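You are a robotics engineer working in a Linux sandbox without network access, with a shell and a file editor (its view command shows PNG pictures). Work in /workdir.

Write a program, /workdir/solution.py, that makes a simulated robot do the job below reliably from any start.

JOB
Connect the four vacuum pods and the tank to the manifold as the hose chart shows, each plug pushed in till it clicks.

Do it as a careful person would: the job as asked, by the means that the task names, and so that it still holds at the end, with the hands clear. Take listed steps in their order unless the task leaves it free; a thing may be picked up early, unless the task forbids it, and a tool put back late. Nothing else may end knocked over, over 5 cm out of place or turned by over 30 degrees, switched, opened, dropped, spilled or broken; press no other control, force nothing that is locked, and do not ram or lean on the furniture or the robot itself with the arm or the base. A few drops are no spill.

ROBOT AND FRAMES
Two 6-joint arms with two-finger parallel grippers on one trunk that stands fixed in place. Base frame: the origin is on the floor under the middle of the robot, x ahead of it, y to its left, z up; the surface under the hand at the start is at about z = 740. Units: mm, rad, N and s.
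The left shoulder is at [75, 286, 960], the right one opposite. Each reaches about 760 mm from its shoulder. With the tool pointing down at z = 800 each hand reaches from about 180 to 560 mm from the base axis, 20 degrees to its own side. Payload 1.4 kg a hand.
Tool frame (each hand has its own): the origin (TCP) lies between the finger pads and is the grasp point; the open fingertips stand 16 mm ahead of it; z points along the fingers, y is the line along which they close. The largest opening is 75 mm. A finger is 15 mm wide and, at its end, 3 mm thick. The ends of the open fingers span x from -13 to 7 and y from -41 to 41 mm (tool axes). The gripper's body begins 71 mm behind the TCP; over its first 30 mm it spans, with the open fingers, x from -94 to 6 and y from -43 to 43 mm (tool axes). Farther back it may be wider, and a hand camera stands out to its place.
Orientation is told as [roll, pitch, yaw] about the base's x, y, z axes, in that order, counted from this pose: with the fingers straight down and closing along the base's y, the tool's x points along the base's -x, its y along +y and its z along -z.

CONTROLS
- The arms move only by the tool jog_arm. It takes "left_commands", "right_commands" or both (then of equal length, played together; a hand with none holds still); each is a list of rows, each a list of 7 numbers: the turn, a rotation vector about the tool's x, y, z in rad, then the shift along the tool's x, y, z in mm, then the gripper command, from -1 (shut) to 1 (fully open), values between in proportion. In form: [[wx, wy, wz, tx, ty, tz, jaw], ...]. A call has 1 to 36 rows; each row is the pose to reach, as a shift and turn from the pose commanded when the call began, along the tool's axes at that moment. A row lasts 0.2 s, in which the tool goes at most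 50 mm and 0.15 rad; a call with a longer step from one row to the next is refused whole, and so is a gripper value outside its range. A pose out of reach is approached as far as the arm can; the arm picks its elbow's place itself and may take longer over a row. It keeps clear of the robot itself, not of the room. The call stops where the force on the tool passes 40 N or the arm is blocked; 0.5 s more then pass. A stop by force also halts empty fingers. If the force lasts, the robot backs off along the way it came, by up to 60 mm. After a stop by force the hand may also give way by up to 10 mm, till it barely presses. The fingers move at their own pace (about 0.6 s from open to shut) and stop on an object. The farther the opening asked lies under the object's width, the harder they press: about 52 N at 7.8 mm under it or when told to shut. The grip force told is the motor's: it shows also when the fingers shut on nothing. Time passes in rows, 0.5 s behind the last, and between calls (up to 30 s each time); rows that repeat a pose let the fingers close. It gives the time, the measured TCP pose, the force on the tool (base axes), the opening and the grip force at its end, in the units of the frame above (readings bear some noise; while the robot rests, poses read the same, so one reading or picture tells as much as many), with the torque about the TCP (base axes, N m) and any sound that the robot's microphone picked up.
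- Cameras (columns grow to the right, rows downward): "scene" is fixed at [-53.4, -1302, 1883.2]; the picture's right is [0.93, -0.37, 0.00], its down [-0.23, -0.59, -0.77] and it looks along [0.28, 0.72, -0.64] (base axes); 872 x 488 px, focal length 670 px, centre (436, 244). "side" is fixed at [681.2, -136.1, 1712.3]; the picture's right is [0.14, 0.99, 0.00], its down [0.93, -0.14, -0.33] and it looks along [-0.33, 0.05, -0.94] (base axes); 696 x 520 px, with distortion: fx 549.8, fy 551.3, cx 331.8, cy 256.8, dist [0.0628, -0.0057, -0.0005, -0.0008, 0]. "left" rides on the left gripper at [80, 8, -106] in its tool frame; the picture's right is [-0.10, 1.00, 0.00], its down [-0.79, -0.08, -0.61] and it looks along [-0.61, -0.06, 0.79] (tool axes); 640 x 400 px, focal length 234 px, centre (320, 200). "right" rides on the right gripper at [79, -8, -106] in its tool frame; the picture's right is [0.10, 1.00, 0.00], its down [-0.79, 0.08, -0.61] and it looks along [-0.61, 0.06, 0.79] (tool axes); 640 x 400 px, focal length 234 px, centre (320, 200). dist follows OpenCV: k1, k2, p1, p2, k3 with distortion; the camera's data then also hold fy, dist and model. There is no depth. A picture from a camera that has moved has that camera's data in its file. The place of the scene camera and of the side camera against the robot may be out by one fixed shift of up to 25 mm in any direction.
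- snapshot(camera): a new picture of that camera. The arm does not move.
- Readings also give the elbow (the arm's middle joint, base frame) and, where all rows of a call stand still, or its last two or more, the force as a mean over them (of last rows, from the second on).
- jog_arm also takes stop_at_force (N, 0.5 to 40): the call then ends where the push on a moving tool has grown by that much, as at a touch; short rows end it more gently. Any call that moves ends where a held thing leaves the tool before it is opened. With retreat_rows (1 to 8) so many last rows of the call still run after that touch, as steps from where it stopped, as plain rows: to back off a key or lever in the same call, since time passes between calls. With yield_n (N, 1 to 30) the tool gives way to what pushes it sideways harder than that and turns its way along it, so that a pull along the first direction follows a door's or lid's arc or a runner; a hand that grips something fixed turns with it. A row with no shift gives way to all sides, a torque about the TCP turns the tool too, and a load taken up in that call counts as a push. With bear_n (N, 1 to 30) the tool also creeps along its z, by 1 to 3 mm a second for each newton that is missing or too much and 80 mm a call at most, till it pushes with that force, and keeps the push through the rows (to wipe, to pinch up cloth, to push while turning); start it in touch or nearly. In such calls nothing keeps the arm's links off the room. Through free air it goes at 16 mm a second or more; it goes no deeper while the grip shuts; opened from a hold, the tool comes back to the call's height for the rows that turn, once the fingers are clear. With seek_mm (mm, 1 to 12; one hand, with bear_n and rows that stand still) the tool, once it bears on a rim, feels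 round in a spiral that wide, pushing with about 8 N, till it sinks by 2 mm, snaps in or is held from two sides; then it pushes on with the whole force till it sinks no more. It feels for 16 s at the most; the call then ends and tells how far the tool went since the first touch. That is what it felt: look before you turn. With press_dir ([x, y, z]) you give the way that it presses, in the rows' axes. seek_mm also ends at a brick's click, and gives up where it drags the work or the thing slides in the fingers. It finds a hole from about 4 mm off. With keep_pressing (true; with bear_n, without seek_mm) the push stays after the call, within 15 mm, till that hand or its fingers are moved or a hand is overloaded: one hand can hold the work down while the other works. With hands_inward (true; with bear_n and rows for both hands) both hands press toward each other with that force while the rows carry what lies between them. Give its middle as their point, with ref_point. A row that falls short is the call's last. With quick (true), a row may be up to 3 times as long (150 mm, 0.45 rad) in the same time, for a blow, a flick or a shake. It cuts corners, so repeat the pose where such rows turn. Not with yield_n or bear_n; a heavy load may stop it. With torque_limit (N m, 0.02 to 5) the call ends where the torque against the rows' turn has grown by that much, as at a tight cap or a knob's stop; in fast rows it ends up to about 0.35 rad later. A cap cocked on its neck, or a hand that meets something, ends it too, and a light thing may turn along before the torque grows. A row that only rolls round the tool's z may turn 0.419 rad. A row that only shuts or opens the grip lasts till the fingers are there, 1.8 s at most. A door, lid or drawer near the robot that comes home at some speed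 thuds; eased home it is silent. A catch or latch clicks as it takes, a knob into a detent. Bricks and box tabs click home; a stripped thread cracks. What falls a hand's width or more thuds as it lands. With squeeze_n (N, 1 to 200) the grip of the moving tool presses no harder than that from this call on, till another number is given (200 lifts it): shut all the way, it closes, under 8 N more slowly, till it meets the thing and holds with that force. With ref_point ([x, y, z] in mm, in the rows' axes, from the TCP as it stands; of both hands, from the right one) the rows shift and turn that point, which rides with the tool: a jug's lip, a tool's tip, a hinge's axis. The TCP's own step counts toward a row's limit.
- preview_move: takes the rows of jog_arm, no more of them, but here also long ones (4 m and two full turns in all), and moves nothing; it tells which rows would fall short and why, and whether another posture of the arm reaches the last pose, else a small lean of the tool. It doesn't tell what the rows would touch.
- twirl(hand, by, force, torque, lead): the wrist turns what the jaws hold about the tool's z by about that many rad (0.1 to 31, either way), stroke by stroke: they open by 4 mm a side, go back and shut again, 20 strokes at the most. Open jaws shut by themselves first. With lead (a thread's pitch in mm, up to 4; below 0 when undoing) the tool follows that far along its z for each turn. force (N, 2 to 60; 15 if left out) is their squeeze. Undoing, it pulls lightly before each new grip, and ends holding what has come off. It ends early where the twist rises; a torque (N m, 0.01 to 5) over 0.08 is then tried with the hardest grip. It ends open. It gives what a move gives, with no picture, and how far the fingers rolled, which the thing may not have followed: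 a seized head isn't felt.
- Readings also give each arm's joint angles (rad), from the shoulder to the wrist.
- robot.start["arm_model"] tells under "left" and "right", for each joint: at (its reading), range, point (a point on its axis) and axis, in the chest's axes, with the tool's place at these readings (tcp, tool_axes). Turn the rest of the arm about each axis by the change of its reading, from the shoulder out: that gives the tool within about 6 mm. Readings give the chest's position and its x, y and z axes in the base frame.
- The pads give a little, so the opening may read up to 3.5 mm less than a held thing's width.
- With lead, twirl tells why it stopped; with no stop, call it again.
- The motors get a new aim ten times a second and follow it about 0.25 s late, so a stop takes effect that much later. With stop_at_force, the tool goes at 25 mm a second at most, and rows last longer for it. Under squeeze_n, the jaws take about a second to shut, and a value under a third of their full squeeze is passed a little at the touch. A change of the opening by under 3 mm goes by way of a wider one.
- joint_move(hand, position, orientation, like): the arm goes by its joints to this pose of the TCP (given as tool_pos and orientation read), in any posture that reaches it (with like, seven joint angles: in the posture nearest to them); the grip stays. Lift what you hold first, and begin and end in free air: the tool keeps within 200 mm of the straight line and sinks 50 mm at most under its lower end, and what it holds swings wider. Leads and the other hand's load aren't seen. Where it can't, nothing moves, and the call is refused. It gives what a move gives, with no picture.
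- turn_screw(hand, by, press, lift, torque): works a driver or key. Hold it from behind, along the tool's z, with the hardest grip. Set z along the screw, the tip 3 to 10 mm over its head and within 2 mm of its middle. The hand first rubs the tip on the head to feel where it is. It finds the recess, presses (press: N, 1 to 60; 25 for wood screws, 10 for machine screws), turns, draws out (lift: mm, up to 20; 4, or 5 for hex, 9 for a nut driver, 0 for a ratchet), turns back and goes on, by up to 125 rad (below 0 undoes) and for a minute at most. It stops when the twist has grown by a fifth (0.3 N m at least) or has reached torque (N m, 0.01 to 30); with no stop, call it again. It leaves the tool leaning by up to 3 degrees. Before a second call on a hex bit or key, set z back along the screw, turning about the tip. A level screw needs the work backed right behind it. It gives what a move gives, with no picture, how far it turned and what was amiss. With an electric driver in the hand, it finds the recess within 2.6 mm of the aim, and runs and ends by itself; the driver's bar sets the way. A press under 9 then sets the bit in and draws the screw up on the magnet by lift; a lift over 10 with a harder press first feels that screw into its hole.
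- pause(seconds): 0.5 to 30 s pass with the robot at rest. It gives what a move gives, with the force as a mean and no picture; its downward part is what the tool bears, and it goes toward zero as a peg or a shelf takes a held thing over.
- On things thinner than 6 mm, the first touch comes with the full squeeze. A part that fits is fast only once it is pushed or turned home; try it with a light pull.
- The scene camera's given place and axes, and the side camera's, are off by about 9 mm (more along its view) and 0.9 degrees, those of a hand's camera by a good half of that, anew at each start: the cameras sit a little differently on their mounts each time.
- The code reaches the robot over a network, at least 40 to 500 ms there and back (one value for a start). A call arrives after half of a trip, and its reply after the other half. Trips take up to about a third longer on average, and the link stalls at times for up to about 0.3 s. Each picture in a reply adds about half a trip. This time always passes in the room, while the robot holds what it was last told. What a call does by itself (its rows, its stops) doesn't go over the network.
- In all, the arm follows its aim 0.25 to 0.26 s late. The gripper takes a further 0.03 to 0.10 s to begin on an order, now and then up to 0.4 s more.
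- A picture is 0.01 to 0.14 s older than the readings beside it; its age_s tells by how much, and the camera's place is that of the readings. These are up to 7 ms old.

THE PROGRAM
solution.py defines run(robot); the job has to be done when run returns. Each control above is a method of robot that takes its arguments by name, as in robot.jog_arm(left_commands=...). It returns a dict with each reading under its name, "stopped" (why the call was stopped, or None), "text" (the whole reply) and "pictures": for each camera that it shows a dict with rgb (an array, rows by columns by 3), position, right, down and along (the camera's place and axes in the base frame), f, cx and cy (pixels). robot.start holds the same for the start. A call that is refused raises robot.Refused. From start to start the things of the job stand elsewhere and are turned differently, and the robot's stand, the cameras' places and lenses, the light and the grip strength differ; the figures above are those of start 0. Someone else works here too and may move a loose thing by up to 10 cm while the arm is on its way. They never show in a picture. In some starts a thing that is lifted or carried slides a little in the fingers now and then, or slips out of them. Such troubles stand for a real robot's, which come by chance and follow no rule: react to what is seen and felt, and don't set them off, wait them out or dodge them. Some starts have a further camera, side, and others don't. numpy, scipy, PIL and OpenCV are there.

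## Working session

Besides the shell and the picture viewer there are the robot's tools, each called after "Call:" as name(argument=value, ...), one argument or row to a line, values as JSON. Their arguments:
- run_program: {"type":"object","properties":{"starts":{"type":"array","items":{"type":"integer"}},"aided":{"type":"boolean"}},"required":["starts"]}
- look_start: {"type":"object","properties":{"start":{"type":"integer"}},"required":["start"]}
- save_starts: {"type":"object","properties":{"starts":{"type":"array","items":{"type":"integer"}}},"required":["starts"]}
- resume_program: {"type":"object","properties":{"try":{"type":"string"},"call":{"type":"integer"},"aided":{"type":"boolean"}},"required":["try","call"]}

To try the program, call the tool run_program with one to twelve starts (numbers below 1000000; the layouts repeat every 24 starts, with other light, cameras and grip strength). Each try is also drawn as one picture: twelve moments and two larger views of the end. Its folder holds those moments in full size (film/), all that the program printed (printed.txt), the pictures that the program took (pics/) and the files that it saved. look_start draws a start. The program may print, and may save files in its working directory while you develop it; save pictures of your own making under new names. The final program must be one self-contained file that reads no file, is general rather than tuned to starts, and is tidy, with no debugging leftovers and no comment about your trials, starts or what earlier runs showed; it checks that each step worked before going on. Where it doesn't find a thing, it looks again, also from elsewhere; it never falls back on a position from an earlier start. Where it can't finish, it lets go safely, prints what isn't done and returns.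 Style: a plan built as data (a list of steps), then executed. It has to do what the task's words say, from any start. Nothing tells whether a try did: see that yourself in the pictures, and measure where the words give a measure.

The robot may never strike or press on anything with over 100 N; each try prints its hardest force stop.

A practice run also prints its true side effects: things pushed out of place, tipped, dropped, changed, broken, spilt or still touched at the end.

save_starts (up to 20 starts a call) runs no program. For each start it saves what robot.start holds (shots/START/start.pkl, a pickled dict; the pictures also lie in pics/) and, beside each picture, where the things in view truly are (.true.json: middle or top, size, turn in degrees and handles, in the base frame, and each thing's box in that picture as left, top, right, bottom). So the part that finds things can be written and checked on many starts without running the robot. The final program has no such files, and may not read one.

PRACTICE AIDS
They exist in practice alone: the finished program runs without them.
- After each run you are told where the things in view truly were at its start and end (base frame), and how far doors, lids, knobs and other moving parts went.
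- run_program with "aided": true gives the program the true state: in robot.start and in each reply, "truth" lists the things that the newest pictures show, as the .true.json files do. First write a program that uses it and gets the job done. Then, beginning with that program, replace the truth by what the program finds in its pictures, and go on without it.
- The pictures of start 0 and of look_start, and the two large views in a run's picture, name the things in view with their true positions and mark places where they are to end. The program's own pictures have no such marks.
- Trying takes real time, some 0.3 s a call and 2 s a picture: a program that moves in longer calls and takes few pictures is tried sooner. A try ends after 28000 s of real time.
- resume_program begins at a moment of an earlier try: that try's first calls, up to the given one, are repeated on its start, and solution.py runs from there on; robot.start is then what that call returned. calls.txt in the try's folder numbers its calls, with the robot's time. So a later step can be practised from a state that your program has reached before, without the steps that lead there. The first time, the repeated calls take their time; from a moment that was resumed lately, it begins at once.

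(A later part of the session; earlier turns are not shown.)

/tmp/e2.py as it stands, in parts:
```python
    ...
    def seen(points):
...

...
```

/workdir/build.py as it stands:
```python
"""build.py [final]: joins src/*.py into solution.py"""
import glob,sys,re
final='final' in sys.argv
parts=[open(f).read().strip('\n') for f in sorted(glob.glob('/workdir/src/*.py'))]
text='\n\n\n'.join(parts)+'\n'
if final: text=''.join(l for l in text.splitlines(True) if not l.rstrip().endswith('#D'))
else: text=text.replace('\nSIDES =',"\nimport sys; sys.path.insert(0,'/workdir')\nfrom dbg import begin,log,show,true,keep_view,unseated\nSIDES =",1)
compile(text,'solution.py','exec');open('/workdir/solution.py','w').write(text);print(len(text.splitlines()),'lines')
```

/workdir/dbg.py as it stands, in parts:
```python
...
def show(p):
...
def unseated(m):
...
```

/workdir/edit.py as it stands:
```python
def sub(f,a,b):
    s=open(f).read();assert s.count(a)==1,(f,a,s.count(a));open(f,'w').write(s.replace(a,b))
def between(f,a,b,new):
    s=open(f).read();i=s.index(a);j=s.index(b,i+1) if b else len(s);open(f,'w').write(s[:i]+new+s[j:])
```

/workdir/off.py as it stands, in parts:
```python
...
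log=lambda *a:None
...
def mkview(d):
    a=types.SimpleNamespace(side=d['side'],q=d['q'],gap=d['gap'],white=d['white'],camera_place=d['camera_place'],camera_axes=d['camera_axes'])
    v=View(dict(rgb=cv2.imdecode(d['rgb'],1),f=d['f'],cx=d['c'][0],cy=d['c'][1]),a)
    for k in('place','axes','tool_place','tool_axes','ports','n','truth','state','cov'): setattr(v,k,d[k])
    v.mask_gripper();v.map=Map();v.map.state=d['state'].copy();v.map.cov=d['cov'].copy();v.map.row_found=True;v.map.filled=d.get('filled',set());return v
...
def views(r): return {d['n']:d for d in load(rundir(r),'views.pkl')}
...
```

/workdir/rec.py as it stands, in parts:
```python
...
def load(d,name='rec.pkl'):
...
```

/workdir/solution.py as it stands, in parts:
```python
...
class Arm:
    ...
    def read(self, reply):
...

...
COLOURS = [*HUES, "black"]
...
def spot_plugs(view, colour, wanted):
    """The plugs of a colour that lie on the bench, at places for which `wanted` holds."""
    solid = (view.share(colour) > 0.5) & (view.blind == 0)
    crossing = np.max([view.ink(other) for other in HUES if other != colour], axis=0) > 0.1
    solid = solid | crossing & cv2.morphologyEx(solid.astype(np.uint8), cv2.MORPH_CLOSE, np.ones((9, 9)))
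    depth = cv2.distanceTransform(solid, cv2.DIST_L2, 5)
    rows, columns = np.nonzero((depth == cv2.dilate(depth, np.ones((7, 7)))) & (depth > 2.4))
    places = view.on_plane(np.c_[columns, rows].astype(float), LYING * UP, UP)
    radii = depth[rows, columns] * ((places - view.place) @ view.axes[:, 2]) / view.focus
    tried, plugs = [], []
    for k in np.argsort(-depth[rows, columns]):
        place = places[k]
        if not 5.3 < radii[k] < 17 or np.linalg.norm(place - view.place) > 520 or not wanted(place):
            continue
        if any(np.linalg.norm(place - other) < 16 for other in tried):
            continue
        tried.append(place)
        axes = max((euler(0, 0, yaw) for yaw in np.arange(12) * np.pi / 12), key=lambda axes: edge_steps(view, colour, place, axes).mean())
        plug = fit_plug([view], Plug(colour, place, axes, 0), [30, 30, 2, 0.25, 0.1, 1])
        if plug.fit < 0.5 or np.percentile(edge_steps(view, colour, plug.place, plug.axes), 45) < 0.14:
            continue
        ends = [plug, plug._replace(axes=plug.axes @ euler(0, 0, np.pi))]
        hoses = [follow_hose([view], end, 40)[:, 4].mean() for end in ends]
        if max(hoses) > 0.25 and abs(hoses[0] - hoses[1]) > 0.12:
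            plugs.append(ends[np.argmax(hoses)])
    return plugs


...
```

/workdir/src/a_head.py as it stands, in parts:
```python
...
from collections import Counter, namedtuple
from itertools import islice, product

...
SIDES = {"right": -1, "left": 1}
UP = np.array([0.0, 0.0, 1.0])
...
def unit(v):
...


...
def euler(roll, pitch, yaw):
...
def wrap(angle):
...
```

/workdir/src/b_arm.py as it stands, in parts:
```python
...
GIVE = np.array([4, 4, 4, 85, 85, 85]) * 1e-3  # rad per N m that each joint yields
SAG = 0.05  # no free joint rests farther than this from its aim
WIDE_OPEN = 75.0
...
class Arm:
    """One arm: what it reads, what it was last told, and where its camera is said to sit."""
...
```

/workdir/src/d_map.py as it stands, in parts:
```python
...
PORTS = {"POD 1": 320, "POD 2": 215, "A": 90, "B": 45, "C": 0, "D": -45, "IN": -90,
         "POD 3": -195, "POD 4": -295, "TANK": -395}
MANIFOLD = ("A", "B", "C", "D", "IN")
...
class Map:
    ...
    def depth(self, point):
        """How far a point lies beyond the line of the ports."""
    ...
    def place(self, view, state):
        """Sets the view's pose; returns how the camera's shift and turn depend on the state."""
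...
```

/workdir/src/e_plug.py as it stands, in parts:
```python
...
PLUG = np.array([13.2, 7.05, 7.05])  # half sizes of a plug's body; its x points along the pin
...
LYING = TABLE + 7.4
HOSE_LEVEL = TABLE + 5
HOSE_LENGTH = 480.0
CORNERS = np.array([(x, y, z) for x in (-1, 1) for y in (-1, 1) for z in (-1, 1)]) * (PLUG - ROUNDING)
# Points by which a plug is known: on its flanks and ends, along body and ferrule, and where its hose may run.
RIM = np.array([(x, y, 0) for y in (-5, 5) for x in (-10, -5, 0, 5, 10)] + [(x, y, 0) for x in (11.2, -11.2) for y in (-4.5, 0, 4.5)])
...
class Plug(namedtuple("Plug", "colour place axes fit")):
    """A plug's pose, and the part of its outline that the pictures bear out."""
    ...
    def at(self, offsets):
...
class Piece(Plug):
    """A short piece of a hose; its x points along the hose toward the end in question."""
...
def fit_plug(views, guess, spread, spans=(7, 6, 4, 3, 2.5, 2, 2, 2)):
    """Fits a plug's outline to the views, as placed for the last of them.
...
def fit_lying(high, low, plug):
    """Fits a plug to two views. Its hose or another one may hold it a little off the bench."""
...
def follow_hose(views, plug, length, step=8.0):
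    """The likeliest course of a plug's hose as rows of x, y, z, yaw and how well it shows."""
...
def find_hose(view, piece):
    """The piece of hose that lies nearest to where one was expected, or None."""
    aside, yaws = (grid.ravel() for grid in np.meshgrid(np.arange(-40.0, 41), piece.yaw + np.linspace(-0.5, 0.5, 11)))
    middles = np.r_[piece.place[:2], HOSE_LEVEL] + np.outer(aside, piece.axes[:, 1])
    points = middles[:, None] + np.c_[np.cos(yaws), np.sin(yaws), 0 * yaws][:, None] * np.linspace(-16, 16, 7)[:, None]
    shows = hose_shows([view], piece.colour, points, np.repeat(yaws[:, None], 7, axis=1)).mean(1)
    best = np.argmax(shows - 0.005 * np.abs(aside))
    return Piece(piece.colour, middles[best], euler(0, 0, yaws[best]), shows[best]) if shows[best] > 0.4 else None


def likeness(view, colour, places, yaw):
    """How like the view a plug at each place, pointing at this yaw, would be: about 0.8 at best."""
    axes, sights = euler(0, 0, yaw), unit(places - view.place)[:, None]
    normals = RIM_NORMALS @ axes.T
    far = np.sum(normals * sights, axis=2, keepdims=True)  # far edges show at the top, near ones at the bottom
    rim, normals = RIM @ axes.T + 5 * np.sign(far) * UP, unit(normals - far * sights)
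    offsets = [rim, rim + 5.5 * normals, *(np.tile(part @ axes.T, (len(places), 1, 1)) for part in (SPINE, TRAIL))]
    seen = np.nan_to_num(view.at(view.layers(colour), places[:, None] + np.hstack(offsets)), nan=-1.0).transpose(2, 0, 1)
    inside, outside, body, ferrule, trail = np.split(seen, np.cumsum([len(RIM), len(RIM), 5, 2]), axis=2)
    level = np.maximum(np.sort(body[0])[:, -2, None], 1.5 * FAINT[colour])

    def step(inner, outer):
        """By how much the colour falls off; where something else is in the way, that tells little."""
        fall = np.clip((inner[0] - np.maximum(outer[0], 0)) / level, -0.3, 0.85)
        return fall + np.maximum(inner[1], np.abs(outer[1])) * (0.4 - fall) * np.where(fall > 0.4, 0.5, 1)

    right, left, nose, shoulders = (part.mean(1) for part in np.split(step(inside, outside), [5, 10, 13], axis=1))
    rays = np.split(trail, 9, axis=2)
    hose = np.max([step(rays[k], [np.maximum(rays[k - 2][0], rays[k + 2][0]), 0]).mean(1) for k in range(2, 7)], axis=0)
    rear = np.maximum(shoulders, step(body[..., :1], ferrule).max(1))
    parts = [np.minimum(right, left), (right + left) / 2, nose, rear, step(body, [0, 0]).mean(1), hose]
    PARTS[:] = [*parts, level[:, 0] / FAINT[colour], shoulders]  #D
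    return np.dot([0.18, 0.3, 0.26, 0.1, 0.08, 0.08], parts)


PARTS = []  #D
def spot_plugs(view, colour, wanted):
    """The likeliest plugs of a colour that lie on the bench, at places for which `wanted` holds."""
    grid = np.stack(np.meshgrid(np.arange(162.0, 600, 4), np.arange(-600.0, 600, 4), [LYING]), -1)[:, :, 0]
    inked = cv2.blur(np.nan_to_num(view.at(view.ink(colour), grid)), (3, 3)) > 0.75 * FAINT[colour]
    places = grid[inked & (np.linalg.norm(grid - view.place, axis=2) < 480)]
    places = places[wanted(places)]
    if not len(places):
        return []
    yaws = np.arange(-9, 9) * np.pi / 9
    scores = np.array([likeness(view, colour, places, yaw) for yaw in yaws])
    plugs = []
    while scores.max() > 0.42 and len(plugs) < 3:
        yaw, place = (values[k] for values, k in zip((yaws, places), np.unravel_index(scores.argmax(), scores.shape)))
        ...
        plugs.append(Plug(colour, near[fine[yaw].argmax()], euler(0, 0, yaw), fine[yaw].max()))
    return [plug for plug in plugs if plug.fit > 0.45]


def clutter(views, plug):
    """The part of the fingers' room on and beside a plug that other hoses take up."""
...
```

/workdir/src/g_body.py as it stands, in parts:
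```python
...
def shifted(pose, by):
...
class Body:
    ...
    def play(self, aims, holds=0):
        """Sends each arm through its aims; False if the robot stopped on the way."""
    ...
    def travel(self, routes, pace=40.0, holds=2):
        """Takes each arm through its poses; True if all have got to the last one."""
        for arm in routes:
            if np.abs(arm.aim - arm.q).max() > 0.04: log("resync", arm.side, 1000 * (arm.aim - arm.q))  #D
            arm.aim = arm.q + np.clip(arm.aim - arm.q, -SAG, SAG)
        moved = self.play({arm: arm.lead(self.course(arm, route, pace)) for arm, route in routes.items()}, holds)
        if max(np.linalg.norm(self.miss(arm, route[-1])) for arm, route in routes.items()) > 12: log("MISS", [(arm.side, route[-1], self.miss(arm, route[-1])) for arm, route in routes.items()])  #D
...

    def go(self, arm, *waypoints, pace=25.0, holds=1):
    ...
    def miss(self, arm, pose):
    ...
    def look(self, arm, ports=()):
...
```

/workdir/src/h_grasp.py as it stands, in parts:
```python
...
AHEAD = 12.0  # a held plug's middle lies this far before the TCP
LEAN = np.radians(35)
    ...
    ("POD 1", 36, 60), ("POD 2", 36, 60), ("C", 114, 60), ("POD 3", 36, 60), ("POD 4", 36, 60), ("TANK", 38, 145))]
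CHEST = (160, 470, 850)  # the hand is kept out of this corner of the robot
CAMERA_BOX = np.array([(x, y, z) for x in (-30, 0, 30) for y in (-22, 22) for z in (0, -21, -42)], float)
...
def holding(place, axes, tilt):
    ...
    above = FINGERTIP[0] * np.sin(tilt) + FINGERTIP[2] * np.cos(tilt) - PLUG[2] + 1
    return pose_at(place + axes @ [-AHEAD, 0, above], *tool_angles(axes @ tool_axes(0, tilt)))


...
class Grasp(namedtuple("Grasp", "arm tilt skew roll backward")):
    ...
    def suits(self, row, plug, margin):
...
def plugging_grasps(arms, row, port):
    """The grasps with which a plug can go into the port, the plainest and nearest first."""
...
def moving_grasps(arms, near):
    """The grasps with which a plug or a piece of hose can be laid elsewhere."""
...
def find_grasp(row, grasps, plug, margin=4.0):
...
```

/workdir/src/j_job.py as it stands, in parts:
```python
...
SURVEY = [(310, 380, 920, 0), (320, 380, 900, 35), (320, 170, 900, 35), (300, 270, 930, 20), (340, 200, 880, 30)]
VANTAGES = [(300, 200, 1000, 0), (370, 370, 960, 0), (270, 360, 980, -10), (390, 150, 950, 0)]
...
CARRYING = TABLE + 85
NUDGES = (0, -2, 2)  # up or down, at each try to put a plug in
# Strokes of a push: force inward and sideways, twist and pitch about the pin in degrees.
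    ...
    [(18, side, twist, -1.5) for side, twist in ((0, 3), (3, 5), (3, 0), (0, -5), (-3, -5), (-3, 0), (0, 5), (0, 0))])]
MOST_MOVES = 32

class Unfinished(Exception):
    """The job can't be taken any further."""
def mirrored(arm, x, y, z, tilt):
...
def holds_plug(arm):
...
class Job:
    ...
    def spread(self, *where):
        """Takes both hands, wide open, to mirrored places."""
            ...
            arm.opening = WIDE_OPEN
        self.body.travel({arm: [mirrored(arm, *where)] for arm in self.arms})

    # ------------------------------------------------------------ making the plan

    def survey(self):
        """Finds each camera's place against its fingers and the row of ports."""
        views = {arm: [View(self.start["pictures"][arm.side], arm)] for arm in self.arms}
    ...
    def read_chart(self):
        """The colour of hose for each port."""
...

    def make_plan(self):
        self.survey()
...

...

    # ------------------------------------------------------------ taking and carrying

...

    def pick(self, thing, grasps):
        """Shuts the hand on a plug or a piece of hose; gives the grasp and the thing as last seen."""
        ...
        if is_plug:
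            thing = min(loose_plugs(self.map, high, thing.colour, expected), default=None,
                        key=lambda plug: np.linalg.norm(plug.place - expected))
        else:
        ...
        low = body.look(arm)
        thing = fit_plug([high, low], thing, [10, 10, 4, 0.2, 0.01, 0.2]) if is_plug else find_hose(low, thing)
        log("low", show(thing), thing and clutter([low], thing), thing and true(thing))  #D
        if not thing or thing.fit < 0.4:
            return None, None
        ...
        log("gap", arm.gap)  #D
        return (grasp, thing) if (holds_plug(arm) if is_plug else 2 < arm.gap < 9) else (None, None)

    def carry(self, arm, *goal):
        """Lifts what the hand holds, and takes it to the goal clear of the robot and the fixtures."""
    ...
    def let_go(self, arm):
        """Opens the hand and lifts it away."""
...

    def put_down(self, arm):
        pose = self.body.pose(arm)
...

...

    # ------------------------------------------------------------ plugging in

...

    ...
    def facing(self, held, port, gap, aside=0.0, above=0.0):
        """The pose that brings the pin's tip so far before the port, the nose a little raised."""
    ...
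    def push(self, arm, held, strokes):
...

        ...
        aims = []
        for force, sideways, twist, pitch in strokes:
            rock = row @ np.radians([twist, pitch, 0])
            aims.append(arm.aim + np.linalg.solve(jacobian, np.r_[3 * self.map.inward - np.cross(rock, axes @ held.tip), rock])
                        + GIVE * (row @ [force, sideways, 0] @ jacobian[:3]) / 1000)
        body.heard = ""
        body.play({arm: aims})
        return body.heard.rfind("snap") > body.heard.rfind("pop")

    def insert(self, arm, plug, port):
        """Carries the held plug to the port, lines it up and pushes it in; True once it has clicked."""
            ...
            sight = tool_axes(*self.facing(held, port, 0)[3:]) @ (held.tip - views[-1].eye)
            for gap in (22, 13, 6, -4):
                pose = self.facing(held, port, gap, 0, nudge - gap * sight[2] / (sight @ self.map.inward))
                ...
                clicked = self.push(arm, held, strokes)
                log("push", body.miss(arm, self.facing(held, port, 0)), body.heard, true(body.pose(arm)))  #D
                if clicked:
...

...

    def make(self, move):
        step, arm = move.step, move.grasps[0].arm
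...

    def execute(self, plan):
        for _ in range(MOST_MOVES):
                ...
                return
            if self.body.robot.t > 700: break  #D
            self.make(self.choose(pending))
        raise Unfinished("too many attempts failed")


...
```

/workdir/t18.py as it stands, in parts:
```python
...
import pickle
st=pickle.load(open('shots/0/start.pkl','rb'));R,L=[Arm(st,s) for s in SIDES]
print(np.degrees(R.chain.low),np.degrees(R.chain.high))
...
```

```bash
cd /workdir && cp -r src old/src_023 2>/dev/null; cat > src/i_bench.py <<'E'
# ---------------------------------------------------------------- what lies on the bench

Step = namedtuple("Step", "colour port other_port")
# What to do next for a step: take the thing in one of the grasps, then plug it in or shift it `by` x, y, z and yaw.
Move = namedtuple("Move", "cost step thing grasps by")

SHIFT_COST = 4.0
PIECE_COST = 5.0


def outward(step):
    """Whether the step's port is the left (1) or the right (-1) one of its hose."""
    return np.sign(PORTS[step.port] - PORTS[step.other_port])


def seated_plug(row, colour, port):
    return Plug(colour, row.port(port) - (PLUG[0] + 1.5) * row.inward, euler(0, 0, row.yaw), 1)


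def loose_plugs(row, view, colour, near=None):
    """The plugs of a colour that the view shows lying on the bench."""
    seats = np.reshape([seated_plug(row, colour, port).place for port in row.filled], (-1, 3))

    def wanted(places):
        in_port = (np.linalg.norm(np.cross(seats - view.place, unit(places - view.place)[:, None]), axis=2) < 14).any(1)
        return (row.depth(places) < 0) & ~in_port & (near is None or np.linalg.norm(places - near, axis=1) < 45)

    return spot_plugs(view, colour, wanted)


def moved(thing, by, pivot):
    """The thing as it lies after a shift and a turn about the pivot."""
    swing = euler(0, 0, by[3])
    return thing._replace(place=pivot + by[:3] + swing @ (thing.place - pivot), axes=swing @ thing.axes)


class Bench:
    """The loose plugs that some views show, and the moves that they allow."""

    def __init__(self, row, grasps, arms, failures):
        self.row, self.grasps, self.arms, self.failures = row, grasps, arms, failures
        self.views, self.plugs = [], []

    def add(self, view, colours):
        self.views.append(view)
        self.plugs += [plug for colour in colours for plug in loose_plugs(self.row, view, colour) if plug.fit > CREDIBLE]

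    def end(self, colour, side):
        """The left or right plug of a loose hose."""
        middle = self.row.port("D")[1]
        plugs = [plug for plug in self.plugs if plug.colour == colour and side * (np.sin(plug.yaw) + (plug.place[1] - middle) / 800) > 0]
        return max(plugs, key=lambda plug: plug.fit, default=None)

    def ends(self, step):
        """The plug that belongs in the step's port and the hose's other plug; None for one not seen."""
        if step.other_port not in self.row.filled:
            return self.end(step.colour, outward(step)), self.end(step.colour, -outward(step))
        other = seated_plug(self.row, step.colour, step.other_port)
        plugs = [plug for plug in self.plugs if plug.colour == step.colour and np.linalg.norm(plug.place - other.place) < HOSE_LENGTH + 50]
        return max(plugs, key=lambda plug: plug.fit, default=None), other

    def distance(self, colour):
        """How far a loose hose lies from the row."""
        return np.mean([-self.row.depth(plug.place) for plug in (self.end(colour, -1), self.end(colour, 1)) if plug] or 150)

    def slack_cost(self, step, place):
        """A plug brought near to a loose other end pushes the hose about, perhaps off the bench."""
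        other = self.ends(step)[1]
        if step.other_port in self.row.filled:
            return 0.0
        if not other:
            return 6.0 * (step.port in MANIFOLD)
        return max(0, 450 - np.linalg.norm(other.place - place)) / 30 * (1 + max(0, 340 - other.place[0]) / 30)

    def trouble(self, thing):
        """The cost of what may hinder the fingers at a thing: other hoses, and whatever did so before."""
        failed = sum(type(other) is type(thing) and other.colour == thing.colour and np.linalg.norm(other.place - thing.place) < 40
                     for other in self.failures)
        held = thing.at([-4, 0, 0])
        beside = [np.cross(self.row.inward, held - self.row.port(port))[2] for port in self.row.filled]
        under_hose = -self.row.depth(held) < 110 and min(np.abs(beside), default=np.inf) < 22
        return (80 if isinstance(thing, Piece) else 40) * clutter(self.views, thing) + 5 * failed + 6 * under_hose

    def plugging(self, step):
        """The move that takes the step's plug straight to its port, if there is one."""
        plug = self.ends(step)[0]
        grasp = plug and find_grasp(self.row, self.grasps[step.port], plug)
        if not grasp:
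            return None
        cost = grasp.cost + self.trouble(plug) + self.slack_cost(step, self.row.port(step.port))
        return Move(cost, step, plug, [other for other in self.grasps[step.port] if other.arm is grasp.arm], None)

    def pieces(self, end, length):
        """Plain pieces of the hose behind a plug, each with its distance from the plug."""
        path = follow_hose(self.views, end, length)
        path = path[:np.cumsum(path[:, 4] - 0.25).argmax() + 1]
        return [(28 + 8.0 * k, Piece(end.colour, np.r_[path[k, :2], LYING], euler(0, 0, path[k, 3] + np.pi), 1))
                for k in range(2, len(path) - 1, 2) if path[k - 2:k + 2, 4].min() > 0.45]

    def landings(self, step, plug, hold):
        """Shifts of the hold that leave the plug lying well, each with its cost and the plug as it will lie."""
        other = self.ends(step)[1]
        for ahead, aside in product(range(-90, 301, 30), range(-150, 151, 30)):
            # A hose drawn aside by its end turns that way.
            by = np.r_[hold.axes @ [ahead, aside, 0], np.arctan(1.2 * aside / (220 + max(ahead, 0)))]
            laid = moved(plug, by, hold.place)
            if np.hypot(ahead, aside) < 55 or laid.place[0] < 270 or self.row.depth(laid.place) > -55 or abs(laid.place[1]) > 490:
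                continue
            span, old_span = (np.linalg.norm(end.place - other.place) if other else 0 for end in (laid, plug))
            if step.other_port in self.row.filled and span > max(old_span - 10, 400):
                continue
            yield abs(ahead) / 120 + abs(aside) / 70 + max(-ahead, 0) / 40 * (step.other_port not in self.row.filled), by, laid

    def shifting(self, step, limit):
        """The cheapest move, below the limit, that brings the step's plug where it can be taken."""
        plug, plain = self.ends(step)[0], [grasp for grasp in self.grasps[step.port] if not grasp.cost]
        base = SHIFT_COST + self.slack_cost(step, self.row.port(step.port))
        pieces = self.pieces(plug, 100 if step.other_port in self.row.filled else 260)
        holds = [(self.trouble(plug), plug)] + [(PIECE_COST + way / 80 + self.trouble(piece), piece) for way, piece in pieces]
        best = None
        for cost, hold in sorted(holds, key=lambda hold: hold[0]):
            grasps = [grasp for grasp in moving_grasps(self.arms, hold.place) if base + cost < limit and grasp.suits(self.row, hold, 8)]
            landings = [(extra + self.trouble(laid) / 2, by, laid) for extra, by, laid in self.landings(step, plug, hold)] if grasps else []
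            for extra, by, laid in sorted(landings, key=lambda landing: landing[0]):
                if base + cost + extra >= limit:
                    break
                grasp = find_grasp(self.row, plain, laid, 15) and find_grasp(self.row, grasps, moved(hold, by, hold.place), 8)
                if grasp:
                    limit = base + cost + extra
                    best = Move(limit, step, hold, [grasp._replace(roll=roll) for roll in (0, 0.3, -0.3)], by)
        return best

    def drawing(self, step, limit):
        """The cheapest move, below the limit, that draws a hose back so that its hidden plug may come to light."""
        other = self.ends(step)[1]
        pieces = [(2 * SHIFT_COST + PIECE_COST + (HOSE_LENGTH - way) / 80 + self.trouble(piece), way, piece)
                  for way, piece in self.pieces(other, HOSE_LENGTH) if way > 200] if other else []
        for cost, way, piece in sorted(pieces, key=lambda hold: hold[0]):
            by = np.r_[min(60 + (HOSE_LENGTH - way) / 3, 140) * piece.axes[:, 0], 0]
            by[0] = np.clip(by[0], 280 - piece.place[0], -90 - self.row.depth(piece.place))
            for grasp in moving_grasps(self.arms, piece.place) if cost < limit else []:
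                if grasp.suits(self.row, piece, 8) and grasp.suits(self.row, moved(piece, by, piece.place), 8):
                    return Move(cost, step, piece, [grasp._replace(roll=roll) for roll in (0, 0.3, -0.3)], by)
        return None

    def best_move(self, step, limit):
        """The cheapest move for a step, if one costs less than the limit."""
        direct = self.plugging(step)
        direct = direct if direct and direct.cost < limit else None
        limit = direct.cost if direct else limit
        if limit <= SHIFT_COST + 1:
            return direct
        return (self.ends(step)[0] and self.shifting(step, limit)) or direct or self.drawing(step, limit)

    def resting_place(self, move, grasp):
        """Where a plug that won't go in can be put down without pushing its hose toward the edge."""
        port, yaw = self.row.port(move.step.port), wrap(move.thing.yaw)
        spots = [move.thing._replace(place=np.r_[port[:2] + [-back, aside], LYING], axes=euler(0, 0, part * yaw))
                 for part in (0.8, 0.4) for back in (70, 100) for aside in np.sign(yaw) * np.array([30, 60, 0, 90])]
        spots = [spot for spot in sorted(spots, key=lambda spot: round(self.trouble(spot))) if grasp.suits(self.row, spot, 8)]
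        return (spots + [move.thing])[0]
E
python - <<'E'
from edit import *
f='src/e_plug.py'
sub(f,"[0.18, 0.3, 0.26, 0.1, 0.08, 0.08], parts)","[0.12, 0.32, 0.28, 0.1, 0.08, 0.1], parts) - 0.04 * (colour == \"black\")  # shadows are black too")
sub(f,"    PARTS[:] = [*parts, level[:, 0] / FAINT[colour], shoulders]  #D\n","")
sub(f,"PARTS = []  #D\n","")
sub(f,"while scores.max() > 0.42 and","while scores.max() > 0.38 and")
sub(f,"    return [plug for plug in plugs if plug.fit > 0.45]\n","    return plugs\n")
sub(f,"HOSE_LENGTH = 480.0\n","HOSE_LENGTH = 480.0\nCREDIBLE = 0.57  # a bare hose is seldom more like a plug than this\n")
sub(f,"np.r_[piece.place[:2], HOSE_LEVEL] + np.outer","np.r_[piece.place[:2], HOSE_LEVEL] + np.outer")
sub(f,"return Piece(piece.colour, middles[best], euler","return Piece(piece.colour, np.r_[middles[best, :2], LYING], euler")
f='src/g_body.py'
between(f,'''        for arm in routes:
            if np.abs(arm.aim''','        moved = self.play','')
f='src/j_job.py'
between(f,'NUDGES =','MOST_MOVES','''NUDGES = (1.3, 3, -0.5)  # up or down, at each try to put a plug in
# Strokes of a push: force inward and sideways, twist about the pin and rise of the nose in degrees.
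PUSHES = [[(6, 0, 0, 0), (12, 0, 0, 0), *wiggle, (8, 0, 0, 0), (0, 0, 0, 0)] for wiggle in (
    [(17, 0, twist, 0) for twist in (4, 7, 0, -7, -7, 0, 7, 7, 0)],
    [(18, *stroke) for stroke in ((0, 3, 1), (3, 5, 2), (3, 0, 3), (0, -5, 4), (-3, -5, 5), (-3, 0, 6), (0, 5, 6), (0, 0, 3))])]
''')
sub(f,"np.radians([twist, pitch, 0])","np.radians([twist, -rise, 0])")
sub(f,"for force, sideways, twist, pitch in strokes","for force, sideways, twist, rise in strokes")
sub(f,"for gap in (22, 13, 6, -4)","for gap in (22, 13, 6, -3)")
sub(f,'''        body.heard = ""
        body.play({arm: aims})
        return body.heard.rfind("snap") > body.heard.rfind("pop")''','''        before = len(body.heard)
        body.play({arm: aims})
        return body.heard.rfind("snap", before) > body.heard.rfind("pop", before)''')
sub(f,"body.miss(arm, self.facing(held, port, 0)), body.heard, true","body.miss(arm, self.facing(held, port, 0)), 'snap' * clicked, true")
sub(f,'''        self.body.travel({arm: [mirrored(arm, *where)] for arm in self.arms})
''','''        self.body.travel({arm: [mirrored(arm, *where)] for arm in self.arms})
        for arm in self.arms:
            if np.abs(arm.aim - arm.q).max() > 0.045: log("resync", arm.side, 1000 * (arm.aim - arm.q))  #D
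            if np.abs(arm.aim - arm.q).max() > SAG:
                arm.aim = arm.q
''')
sub('src/b_arm.py','SAG = 0.05  #','SAG = 0.07  #')
between(f,'    def make_plan','    # ------------------------------------------------------------ taking and','''    def inspect(self, colours):
        """Looks over the bench from one vantage after another, telling each time all that was seen so far."""
        bench = Bench(self.map, self.grasps, self.arms, self.failures)
        for where in VANTAGES:
            self.spread(*where)
            for arm in self.arms:
                bench.add(self.body.look(arm), colours)
            log("seen", "; ".join(f"{c} " + " ".join("(%.0f %.0f %.0f %.2f)" % (*p.place[:2], np.degrees(p.yaw), p.fit) for p in (bench.end(c, 1), bench.end(c, -1)) if p) for c in colours), unseated(self.map))  #D
            yield bench

    def make_plan(self):
        """The ten connections. The hose nearest to the row comes first, before others are laid over it."""
        self.survey()
        self.grasps = {port: plugging_grasps(self.arms, self.map, port) for port in PORTS}
        colours = self.read_chart()
        for bench in self.inspect(COLOURS):
            if all(bench.end(colour, side) for colour in COLOURS for side in (-1, 1)):
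                break
        steps = [Step(colours[port], port, other) for port, other in permutations(PORTS, 2) if colours[port] == colours[other]]
        return sorted(steps, key=lambda step: (bench.distance(step.colour), step.colour, step.port in MANIFOLD))

    # ------------------------------------------------------------ choosing what comes next

    def choose(self, steps):
        """The move that promises best; the plan's order is left only where its next step keeps failing or can't be made."""
        colours = list(dict.fromkeys(step.colour for step in steps))
        delays = {step: 2 * self.tries[step] + (0 if step.other_port in self.map.filled else 6) + 9 * colours.index(step.colour) for step in steps}
        steps = sorted(steps, key=delays.get)
        for count, bench in enumerate(self.inspect(colours), 1):
            plug = bench.ends(steps[0])[0]
            if count < (1 if plug and plug.fit > 0.68 else 2 if plug else 3):
                continue
            best, limit = None, np.inf
            for step in steps:
                move = delays[step] < limit and bench.best_move(step, min(limit - delays[step], 45))
                if move:
                    log("option", step.port, move.cost, delays[step], type(move.thing).__name__, move.by)  #D
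                    best, limit = move, move.cost + delays[step]
            if best:
                return best, bench
        raise Unfinished("no plug that is left could be found and reached")

''')
sub('src/a_head.py','import islice, product','import permutations, product')
sub(f,'''            thing = min(loose_plugs(self.map, high, thing.colour, expected), default=None,
                        key=lambda plug: np.linalg.norm(plug.place - expected))''','''            thing = max(loose_plugs(self.map, high, thing.colour, expected), default=None, key=lambda plug: plug.fit)''')
sub(f,"thing = fit_plug([high, low], thing, [10, 10, 4, 0.2, 0.01, 0.2]) if is_plug","thing = fit_lying(high, low, thing) if is_plug")
sub(f,"        if not thing or thing.fit < 0.4:","        if not thing or thing.fit < 0.4 or not is_plug and clutter([low], thing) > 0.12:")
sub(f,"2 < arm.gap < 9","2 < arm.gap < 6.6")
between(f,'    def put_down','    # ------------------------------------------------------------ plugging in','''    def put_down(self, grasp, spot):
        pose = grasp._replace(skew=0, roll=0).pose(spot)
        self.carry(grasp.arm, shifted(pose, 45 * UP), shifted(pose, 3 * UP))

    def shift(self, arm, by, lift):
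        """Moves what the hand holds across the bench; takes it back if the hose catches."""
        start = self.body.pose(arm)
        goal = start + np.r_[by, 0, 0] + np.r_[2 * UP, 0, 0, 0]
        if not self.body.go(arm, shifted(start, lift * UP), shifted(goal, lift * UP), pace=30):
            goal = self.body.pose(arm)
            goal[2] = start[2] + 4
        self.body.go(arm, goal)

''')
between(f,'    def make(self','    def execute','''    def make(self, move, bench):
        step, arm = move.step, move.grasps[0].arm
        log("MOVE", step.colour, step.port, arm.side, type(move.thing).__name__, show(move.thing), "TO " + str(move.by) if move.by is not None else "", move.cost)  #D
        self.tries[step] += 1
        grasp, thing = self.pick(move.thing, move.grasps)
        if not grasp:
            self.failures.append(move.thing)
        elif move.by is not None:
            self.shift(arm, move.by, 45 if move.by[:3] @ thing.axes[:, 0] >= 0 else 14)
        elif self.insert(arm, thing, step.port):
            self.map.filled.add(step.port)
        elif holds_plug(arm):
            self.put_down(grasp, bench.resting_place(move, grasp._replace(skew=0, roll=0)))
        self.let_go(arm)
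        log("RESULT", step.port, bool(grasp), step.port in self.map.filled)  #D

    def check_ports(self):
        """Looks along the row for holes that should have plugs in them."""
        for where in SURVEY[1:]:
            self.spread(*where)
            for arm in self.arms:
                self.map.filled -= set(self.body.look(arm, PORTS).ports)
        log("CHECK", self.map.open_ports)  #D

''')
sub(f,'''            self.make(self.choose(pending))
''','''            self.body.heard = ""
            self.make(*self.choose(pending))
            if "pop" in self.body.heard:
                self.check_ports()
''')
sub(f,"self.body.robot.t > 700","self.body.robot.t > 750")
E
cat > t9.py <<'E'
"""t9.py run:n ... planner on recorded vantage views"""
from off import *
import pickle
st=pickle.load(open('shots/0/start.pkl','rb'));arms=[Arm(st,s) for s in SIDES]
CH={'green':('POD 4','C'),'blue':('POD 2','D'),'red':('POD 3','A'),'black':('TANK','IN'),'yellow':('POD 1','B')}
plan=[Step(c,a,b) for c,(p,q) in CH.items() for a,b in((p,q),(q,p))]
for a in sys.argv[1:]:
  r,ns=a.split(':');V=views(r.replace('/','_start'))
  for n in map(int,ns.split(',')):
    ms=[max(m for m in V if m<=n+1 and V[m]['gap']>70)]
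    while max([m for m in V if m<ms[-1]])>=ms[-1]-2 and V[max([m for m in V if m<ms[-1]])]['gap']>70 and len(ms)<6: ms.append(max([m for m in V if m<ms[-1]]))
    vs=[mkview(V[m]) for m in ms if V[m]['tool_axes'][0,2]<.3];m=vs[0].map;t=time.time()
    G={p:plugging_grasps(arms,m,p) for p in PORTS};b=Bench(m,G,arms,[])
    for v in vs: b.add(v,{s.colour for s in plan if s.port not in m.filled})
    print(r,n,len(vs),'views %.1fs'%(time.time()-t))
    for s in [s for s in plan if s.port not in m.filled and(s.port not in MANIFOLD or s.other_port in m.filled)]:
        t=time.time();a=b.plugging(s);c=b.best_move(s,45);e=b.ends(s)[0]
        print('  ',s.colour,s.port,e and '(%d %d %d f%.2f)'%(*e.place[:2],np.degrees(e.yaw),e.fit),a and '%.1f%s'%(a.cost,a.grasps[0].arm.side[0]),'|',c and('direct' if c.by is None else '%.1f %s (%d %d) %s t%.1f%s by %d %d %d'%(c.cost,type(c.thing).__name__,*c.thing.place[:2],c.grasps[0].arm.side[0],c.grasps[0].tilt,'b'*c.grasps[0].backward,*c.by[:2],np.degrees(c.by[3]))),'%.1fs'%(time.time()-t))
E
OMP_NUM_THREADS=1 python t9.py 023/0:152 023/1:60,207 023/3:161,174 023/5:84,137 023/10:225 023/14:84,130 023/17:129,221 023/20:14,83,161
```

```text
023/0 152 2 views 1.2s
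   black TANK (277 -219 -80 f0.71) 7.6r | direct 0.4s
   yellow POD 1 (231 189 95 f0.85) None | 5.3 Plug (231 189) r t0.5 by 89 8 -26 0.8s
023/1 60 2 views 2.1s
   blue POD 2 (312 229 95 f0.78) 2.1l | direct 0.1s
   red POD 3 (298 -195 -84 f0.73) 2.1r | direct 0.1s
   black TANK (351 -154 -64 f0.75) 1.8r | direct 0.0s
   yellow POD 1 (206 137 95 f0.59) None | 6.6 Plug (206 137) r t0.5 by 149 14 -39 0.3s
023/1 207 2 views 0.7s
   blue D (329 -205 -55 f0.69) 6.0r | direct 0.0s
   yellow POD 1 (205 174 90 f0.67) None | 6.7 Plug (205 174) r t0.1 by 120 -28 -33 0.5s
023/3 161 2 views 0.8s
   black TANK (344 -106 -84 f0.80) 4.5r | direct 0.2s
   yellow POD 1 (188 114 89 f0.78) None | 14.1 Piece (200 -121) r t0.5 by 37 157 -11 0.8s
023/3 174 2 views 1.0s
   black TANK (289 -316 -80 f0.80) 0.0r | direct 0.0s
   yellow POD 1 None None | 14.8 Piece (195 -76) r t0.5b by 84 -104 0 0.6s
023/5 84 2 views 1.6s
   blue POD 2 (381 351 95 f0.65) 1.7l | direct 0.1s
   red POD 3 (356 -302 -84 f0.71) 1.3r | direct 0.0s
   black TANK (323 -137 -115 f0.65) None | 6.5 Plug (323 -137) r t0.1b by 135 -64 39 1.0s
   yellow POD 1 (394 35 80 f0.68) 6.0l | direct 0.3s
023/5 137 4 views 2.3s
   blue POD 2 (426 349 80 f0.67) 2.6l | direct 0.1s
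   black TANK (306 -128 -119 f0.79) None | 7.4 Plug (306 -128) r t0.1b by 54 -204 25 1.1s
   yellow POD 1 (381 32 89 f0.66) None | 6.3 Plug (381 32) r t0.5 by 32 179 -5 1.4s
023/10 225 2 views 1.1s
   black TANK (296 -132 -80 f0.77) 8.5r | direct 0.8s
   yellow POD 1 (250 106 100 f0.81) None | 6.6 Plug (250 106) r t0.1 by 118 20 -33 0.6s
023/14 84 2 views 1.8s
   blue POD 2 (330 317 84 f0.74) 2.1l | direct 0.0s
   red POD 3 (333 -387 -95 f0.74) 7.5r | direct 0.2s
   black TANK (354 -157 -70 f0.70) 1.0r | direct 0.0s
   yellow POD 1 (260 219 89 f0.85) None | 4.9 Plug (260 219) l t0.1 by 59 0 -18 0.8s
023/14 130 2 views 1.5s
   blue POD 2 (276 86 89 f0.74) None | 9.0 Plug (276 86) r t0.1 by 90 28 -23 0.9s
   red POD 3 (347 -396 -75 f0.76) 7.4r | direct 0.2s
   yellow POD 1 (261 219 90 f0.85) 4.5l | direct 0.3s
023/17 129 2 views 1.3s
   blue D (350 -271 -64 f0.71) 0.0r | direct 0.0s
   black TANK (286 -366 -75 f0.79) 1.8r | direct 0.0s
   yellow POD 1 (246 24 84 f0.77) None | 6.0 Plug (246 24) r t0.1 by 122 18 -29 0.7s
023/17 221 6 views 1.6s
   black TANK None None | None 0.0s
   yellow POD 1 (220 26 95 f0.81) None | 6.1 Plug (220 26) r t0.1 by 149 14 -39 0.7sTraceback (most recent call last):
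  File "/workdir/t9.py", line 11, in <module>
    while max([m for m in V if m<ms[-1]])>=ms[-1]-2 and V[max([m for m in V if m<ms[-1]])]['gap']>70 and len(ms)<6: ms.append(max([m for m in V if m<ms[-1]]))
          ~~~^^^^^^^^^^^^^^^^^^^^^^^^^^^^
ValueError: max() iterable argument is empty
```

```bash
cd /workdir && python - <<'E'
from edit import *
sub('src/h_grasp.py','CHEST = (160, 470, 850)','CHEST = (165, 470, 850)')
sub('src/h_grasp.py','axes @ [-AHEAD, 0, above]','axes @ [-AHEAD * min(1, tilt / LEAN), 0, above]')
sub('src/i_bench.py','''grasp.suits(self.row, hold, 8)]''','''grasp.suits(self.row, hold, 6)]''')
E
cat > names.py <<'E'
"""crude check for undefined or unused names in solution.py"""
import ast,builtins,re
s=open('/workdir/solution.py').read();t=ast.parse(s);defined=set(dir(builtins));used=set();attrs=set()
for n in ast.walk(t):
    if isinstance(n,(ast.FunctionDef,ast.ClassDef)): defined.add(n.name)
    elif isinstance(n,ast.arg): defined.add(n.arg)
    elif isinstance(n,ast.Name): (used if isinstance(n.ctx,ast.Load) else defined).add(n.id)
    elif isinstance(n,ast.alias): defined.add((n.asname or n.name).split('.')[0])
    elif isinstance(n,ast.ExceptHandler) and n.name: defined.add(n.name)
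    elif isinstance(n,ast.Attribute): attrs.add(n.attr)
print('undefined',used-defined,'unused',defined-set(dir(builtins))-used-attrs-{'run','_','__init__'})
E
python build.py && python names.py; cat rec.py | head -40
```

```text
1467 lines
undefined set() unused set()
"""dev only: records every call with its reply"""
import pickle,sys,time,cv2,numpy as np
def pack(r,pics=True):
    r=dict(r);r['text']=r.get('text','')[:0]+'|'.join(l for l in r.get('text','').splitlines() if not l.startswith(('left_','right_','truth','chest')))[:900]
    r['pictures']={k:{**p,'rgb':cv2.imencode('.png',p['rgb'])[1] if pics else None} for k,p in r.get('pictures',{}).items() if k in('left','right')}
    return r
def unpack(r):
    r=dict(r);r['pictures']={k:{**p,'rgb':cv2.imdecode(p['rgb'],1)} for k,p in r['pictures'].items()};return r
class Rec:
    def __init__(s,robot):
        s.r=robot;s.start=robot.start;s.Refused=robot.Refused;s.f=open('rec.pkl','wb');s.n=0;s.last=robot.start;s.t=0;s.truth=None
        pickle.dump(('start',{},pack(robot.start)),s.f);sys.stdout=open('log.txt','w',1)
    def __getattr__(s,name):
        def f(**kw):
            r=getattr(s.r,name)(**kw);s.n+=1;s.last=r;s.t=r.get('t',s.t);s.truth=r.get('truth',s.truth);pickle.dump((name,kw,pack(r,False)),s.f);s.f.flush()
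            if r.get('heard'): print('%d %.0f'%(s.n,s.t),'HEARD',r['heard'])
            return r
        return f
def load(d,name='rec.pkl'):
    out=[];f=open(d+'/'+name,'rb')
    while True:
        try: out.append(pickle.load(f))
        except Exception: return out
```

```bash
cd /workdir && ls && wc -l src/*.py solution.py
```

```text
__pycache__
aq.py
arm1.py
build.py
calls.py
cand.pkl
cand2.pkl
cases.pkl
dbg.py
det.pkl
det2.py
detres.pkl
devlib.py
edit.py
ex.py
exp
hs.py
hv.py
lay.pkl
lay.py
lay2.py
lg.py
mont.py
names.py
off.py
old
pf.py
pics
pq.py
pv.py
rec.py
runs
shots
sm.py
solution.py
src
start0
t1.py
t10.py
t11.py
t12.py
t13.py
t14.py
t15.py
t16.py
t17.py
t18.py
t19.py
t2.py
t20.py
t21.py
t22.py
t23.py
t24.py
t25.py
t26.py
t27.py
t28.py
t3.py
t4.py
t5.py
t6.py
t7.py
t8.py
t9.py
top.py
tp.py
tv.py
v
vis.pkl
vis0.py
z.py
    40 src/a_head.py
   126 src/b_arm.py
   176 src/c_view.py
   186 src/d_map.py
   247 src/e_plug.py
    29 src/f_chart.py
    86 src/g_body.py
    78 src/h_grasp.py
   161 src/i_bench.py
   324 src/j_job.py
  1467 solution.py
  2920 total
```

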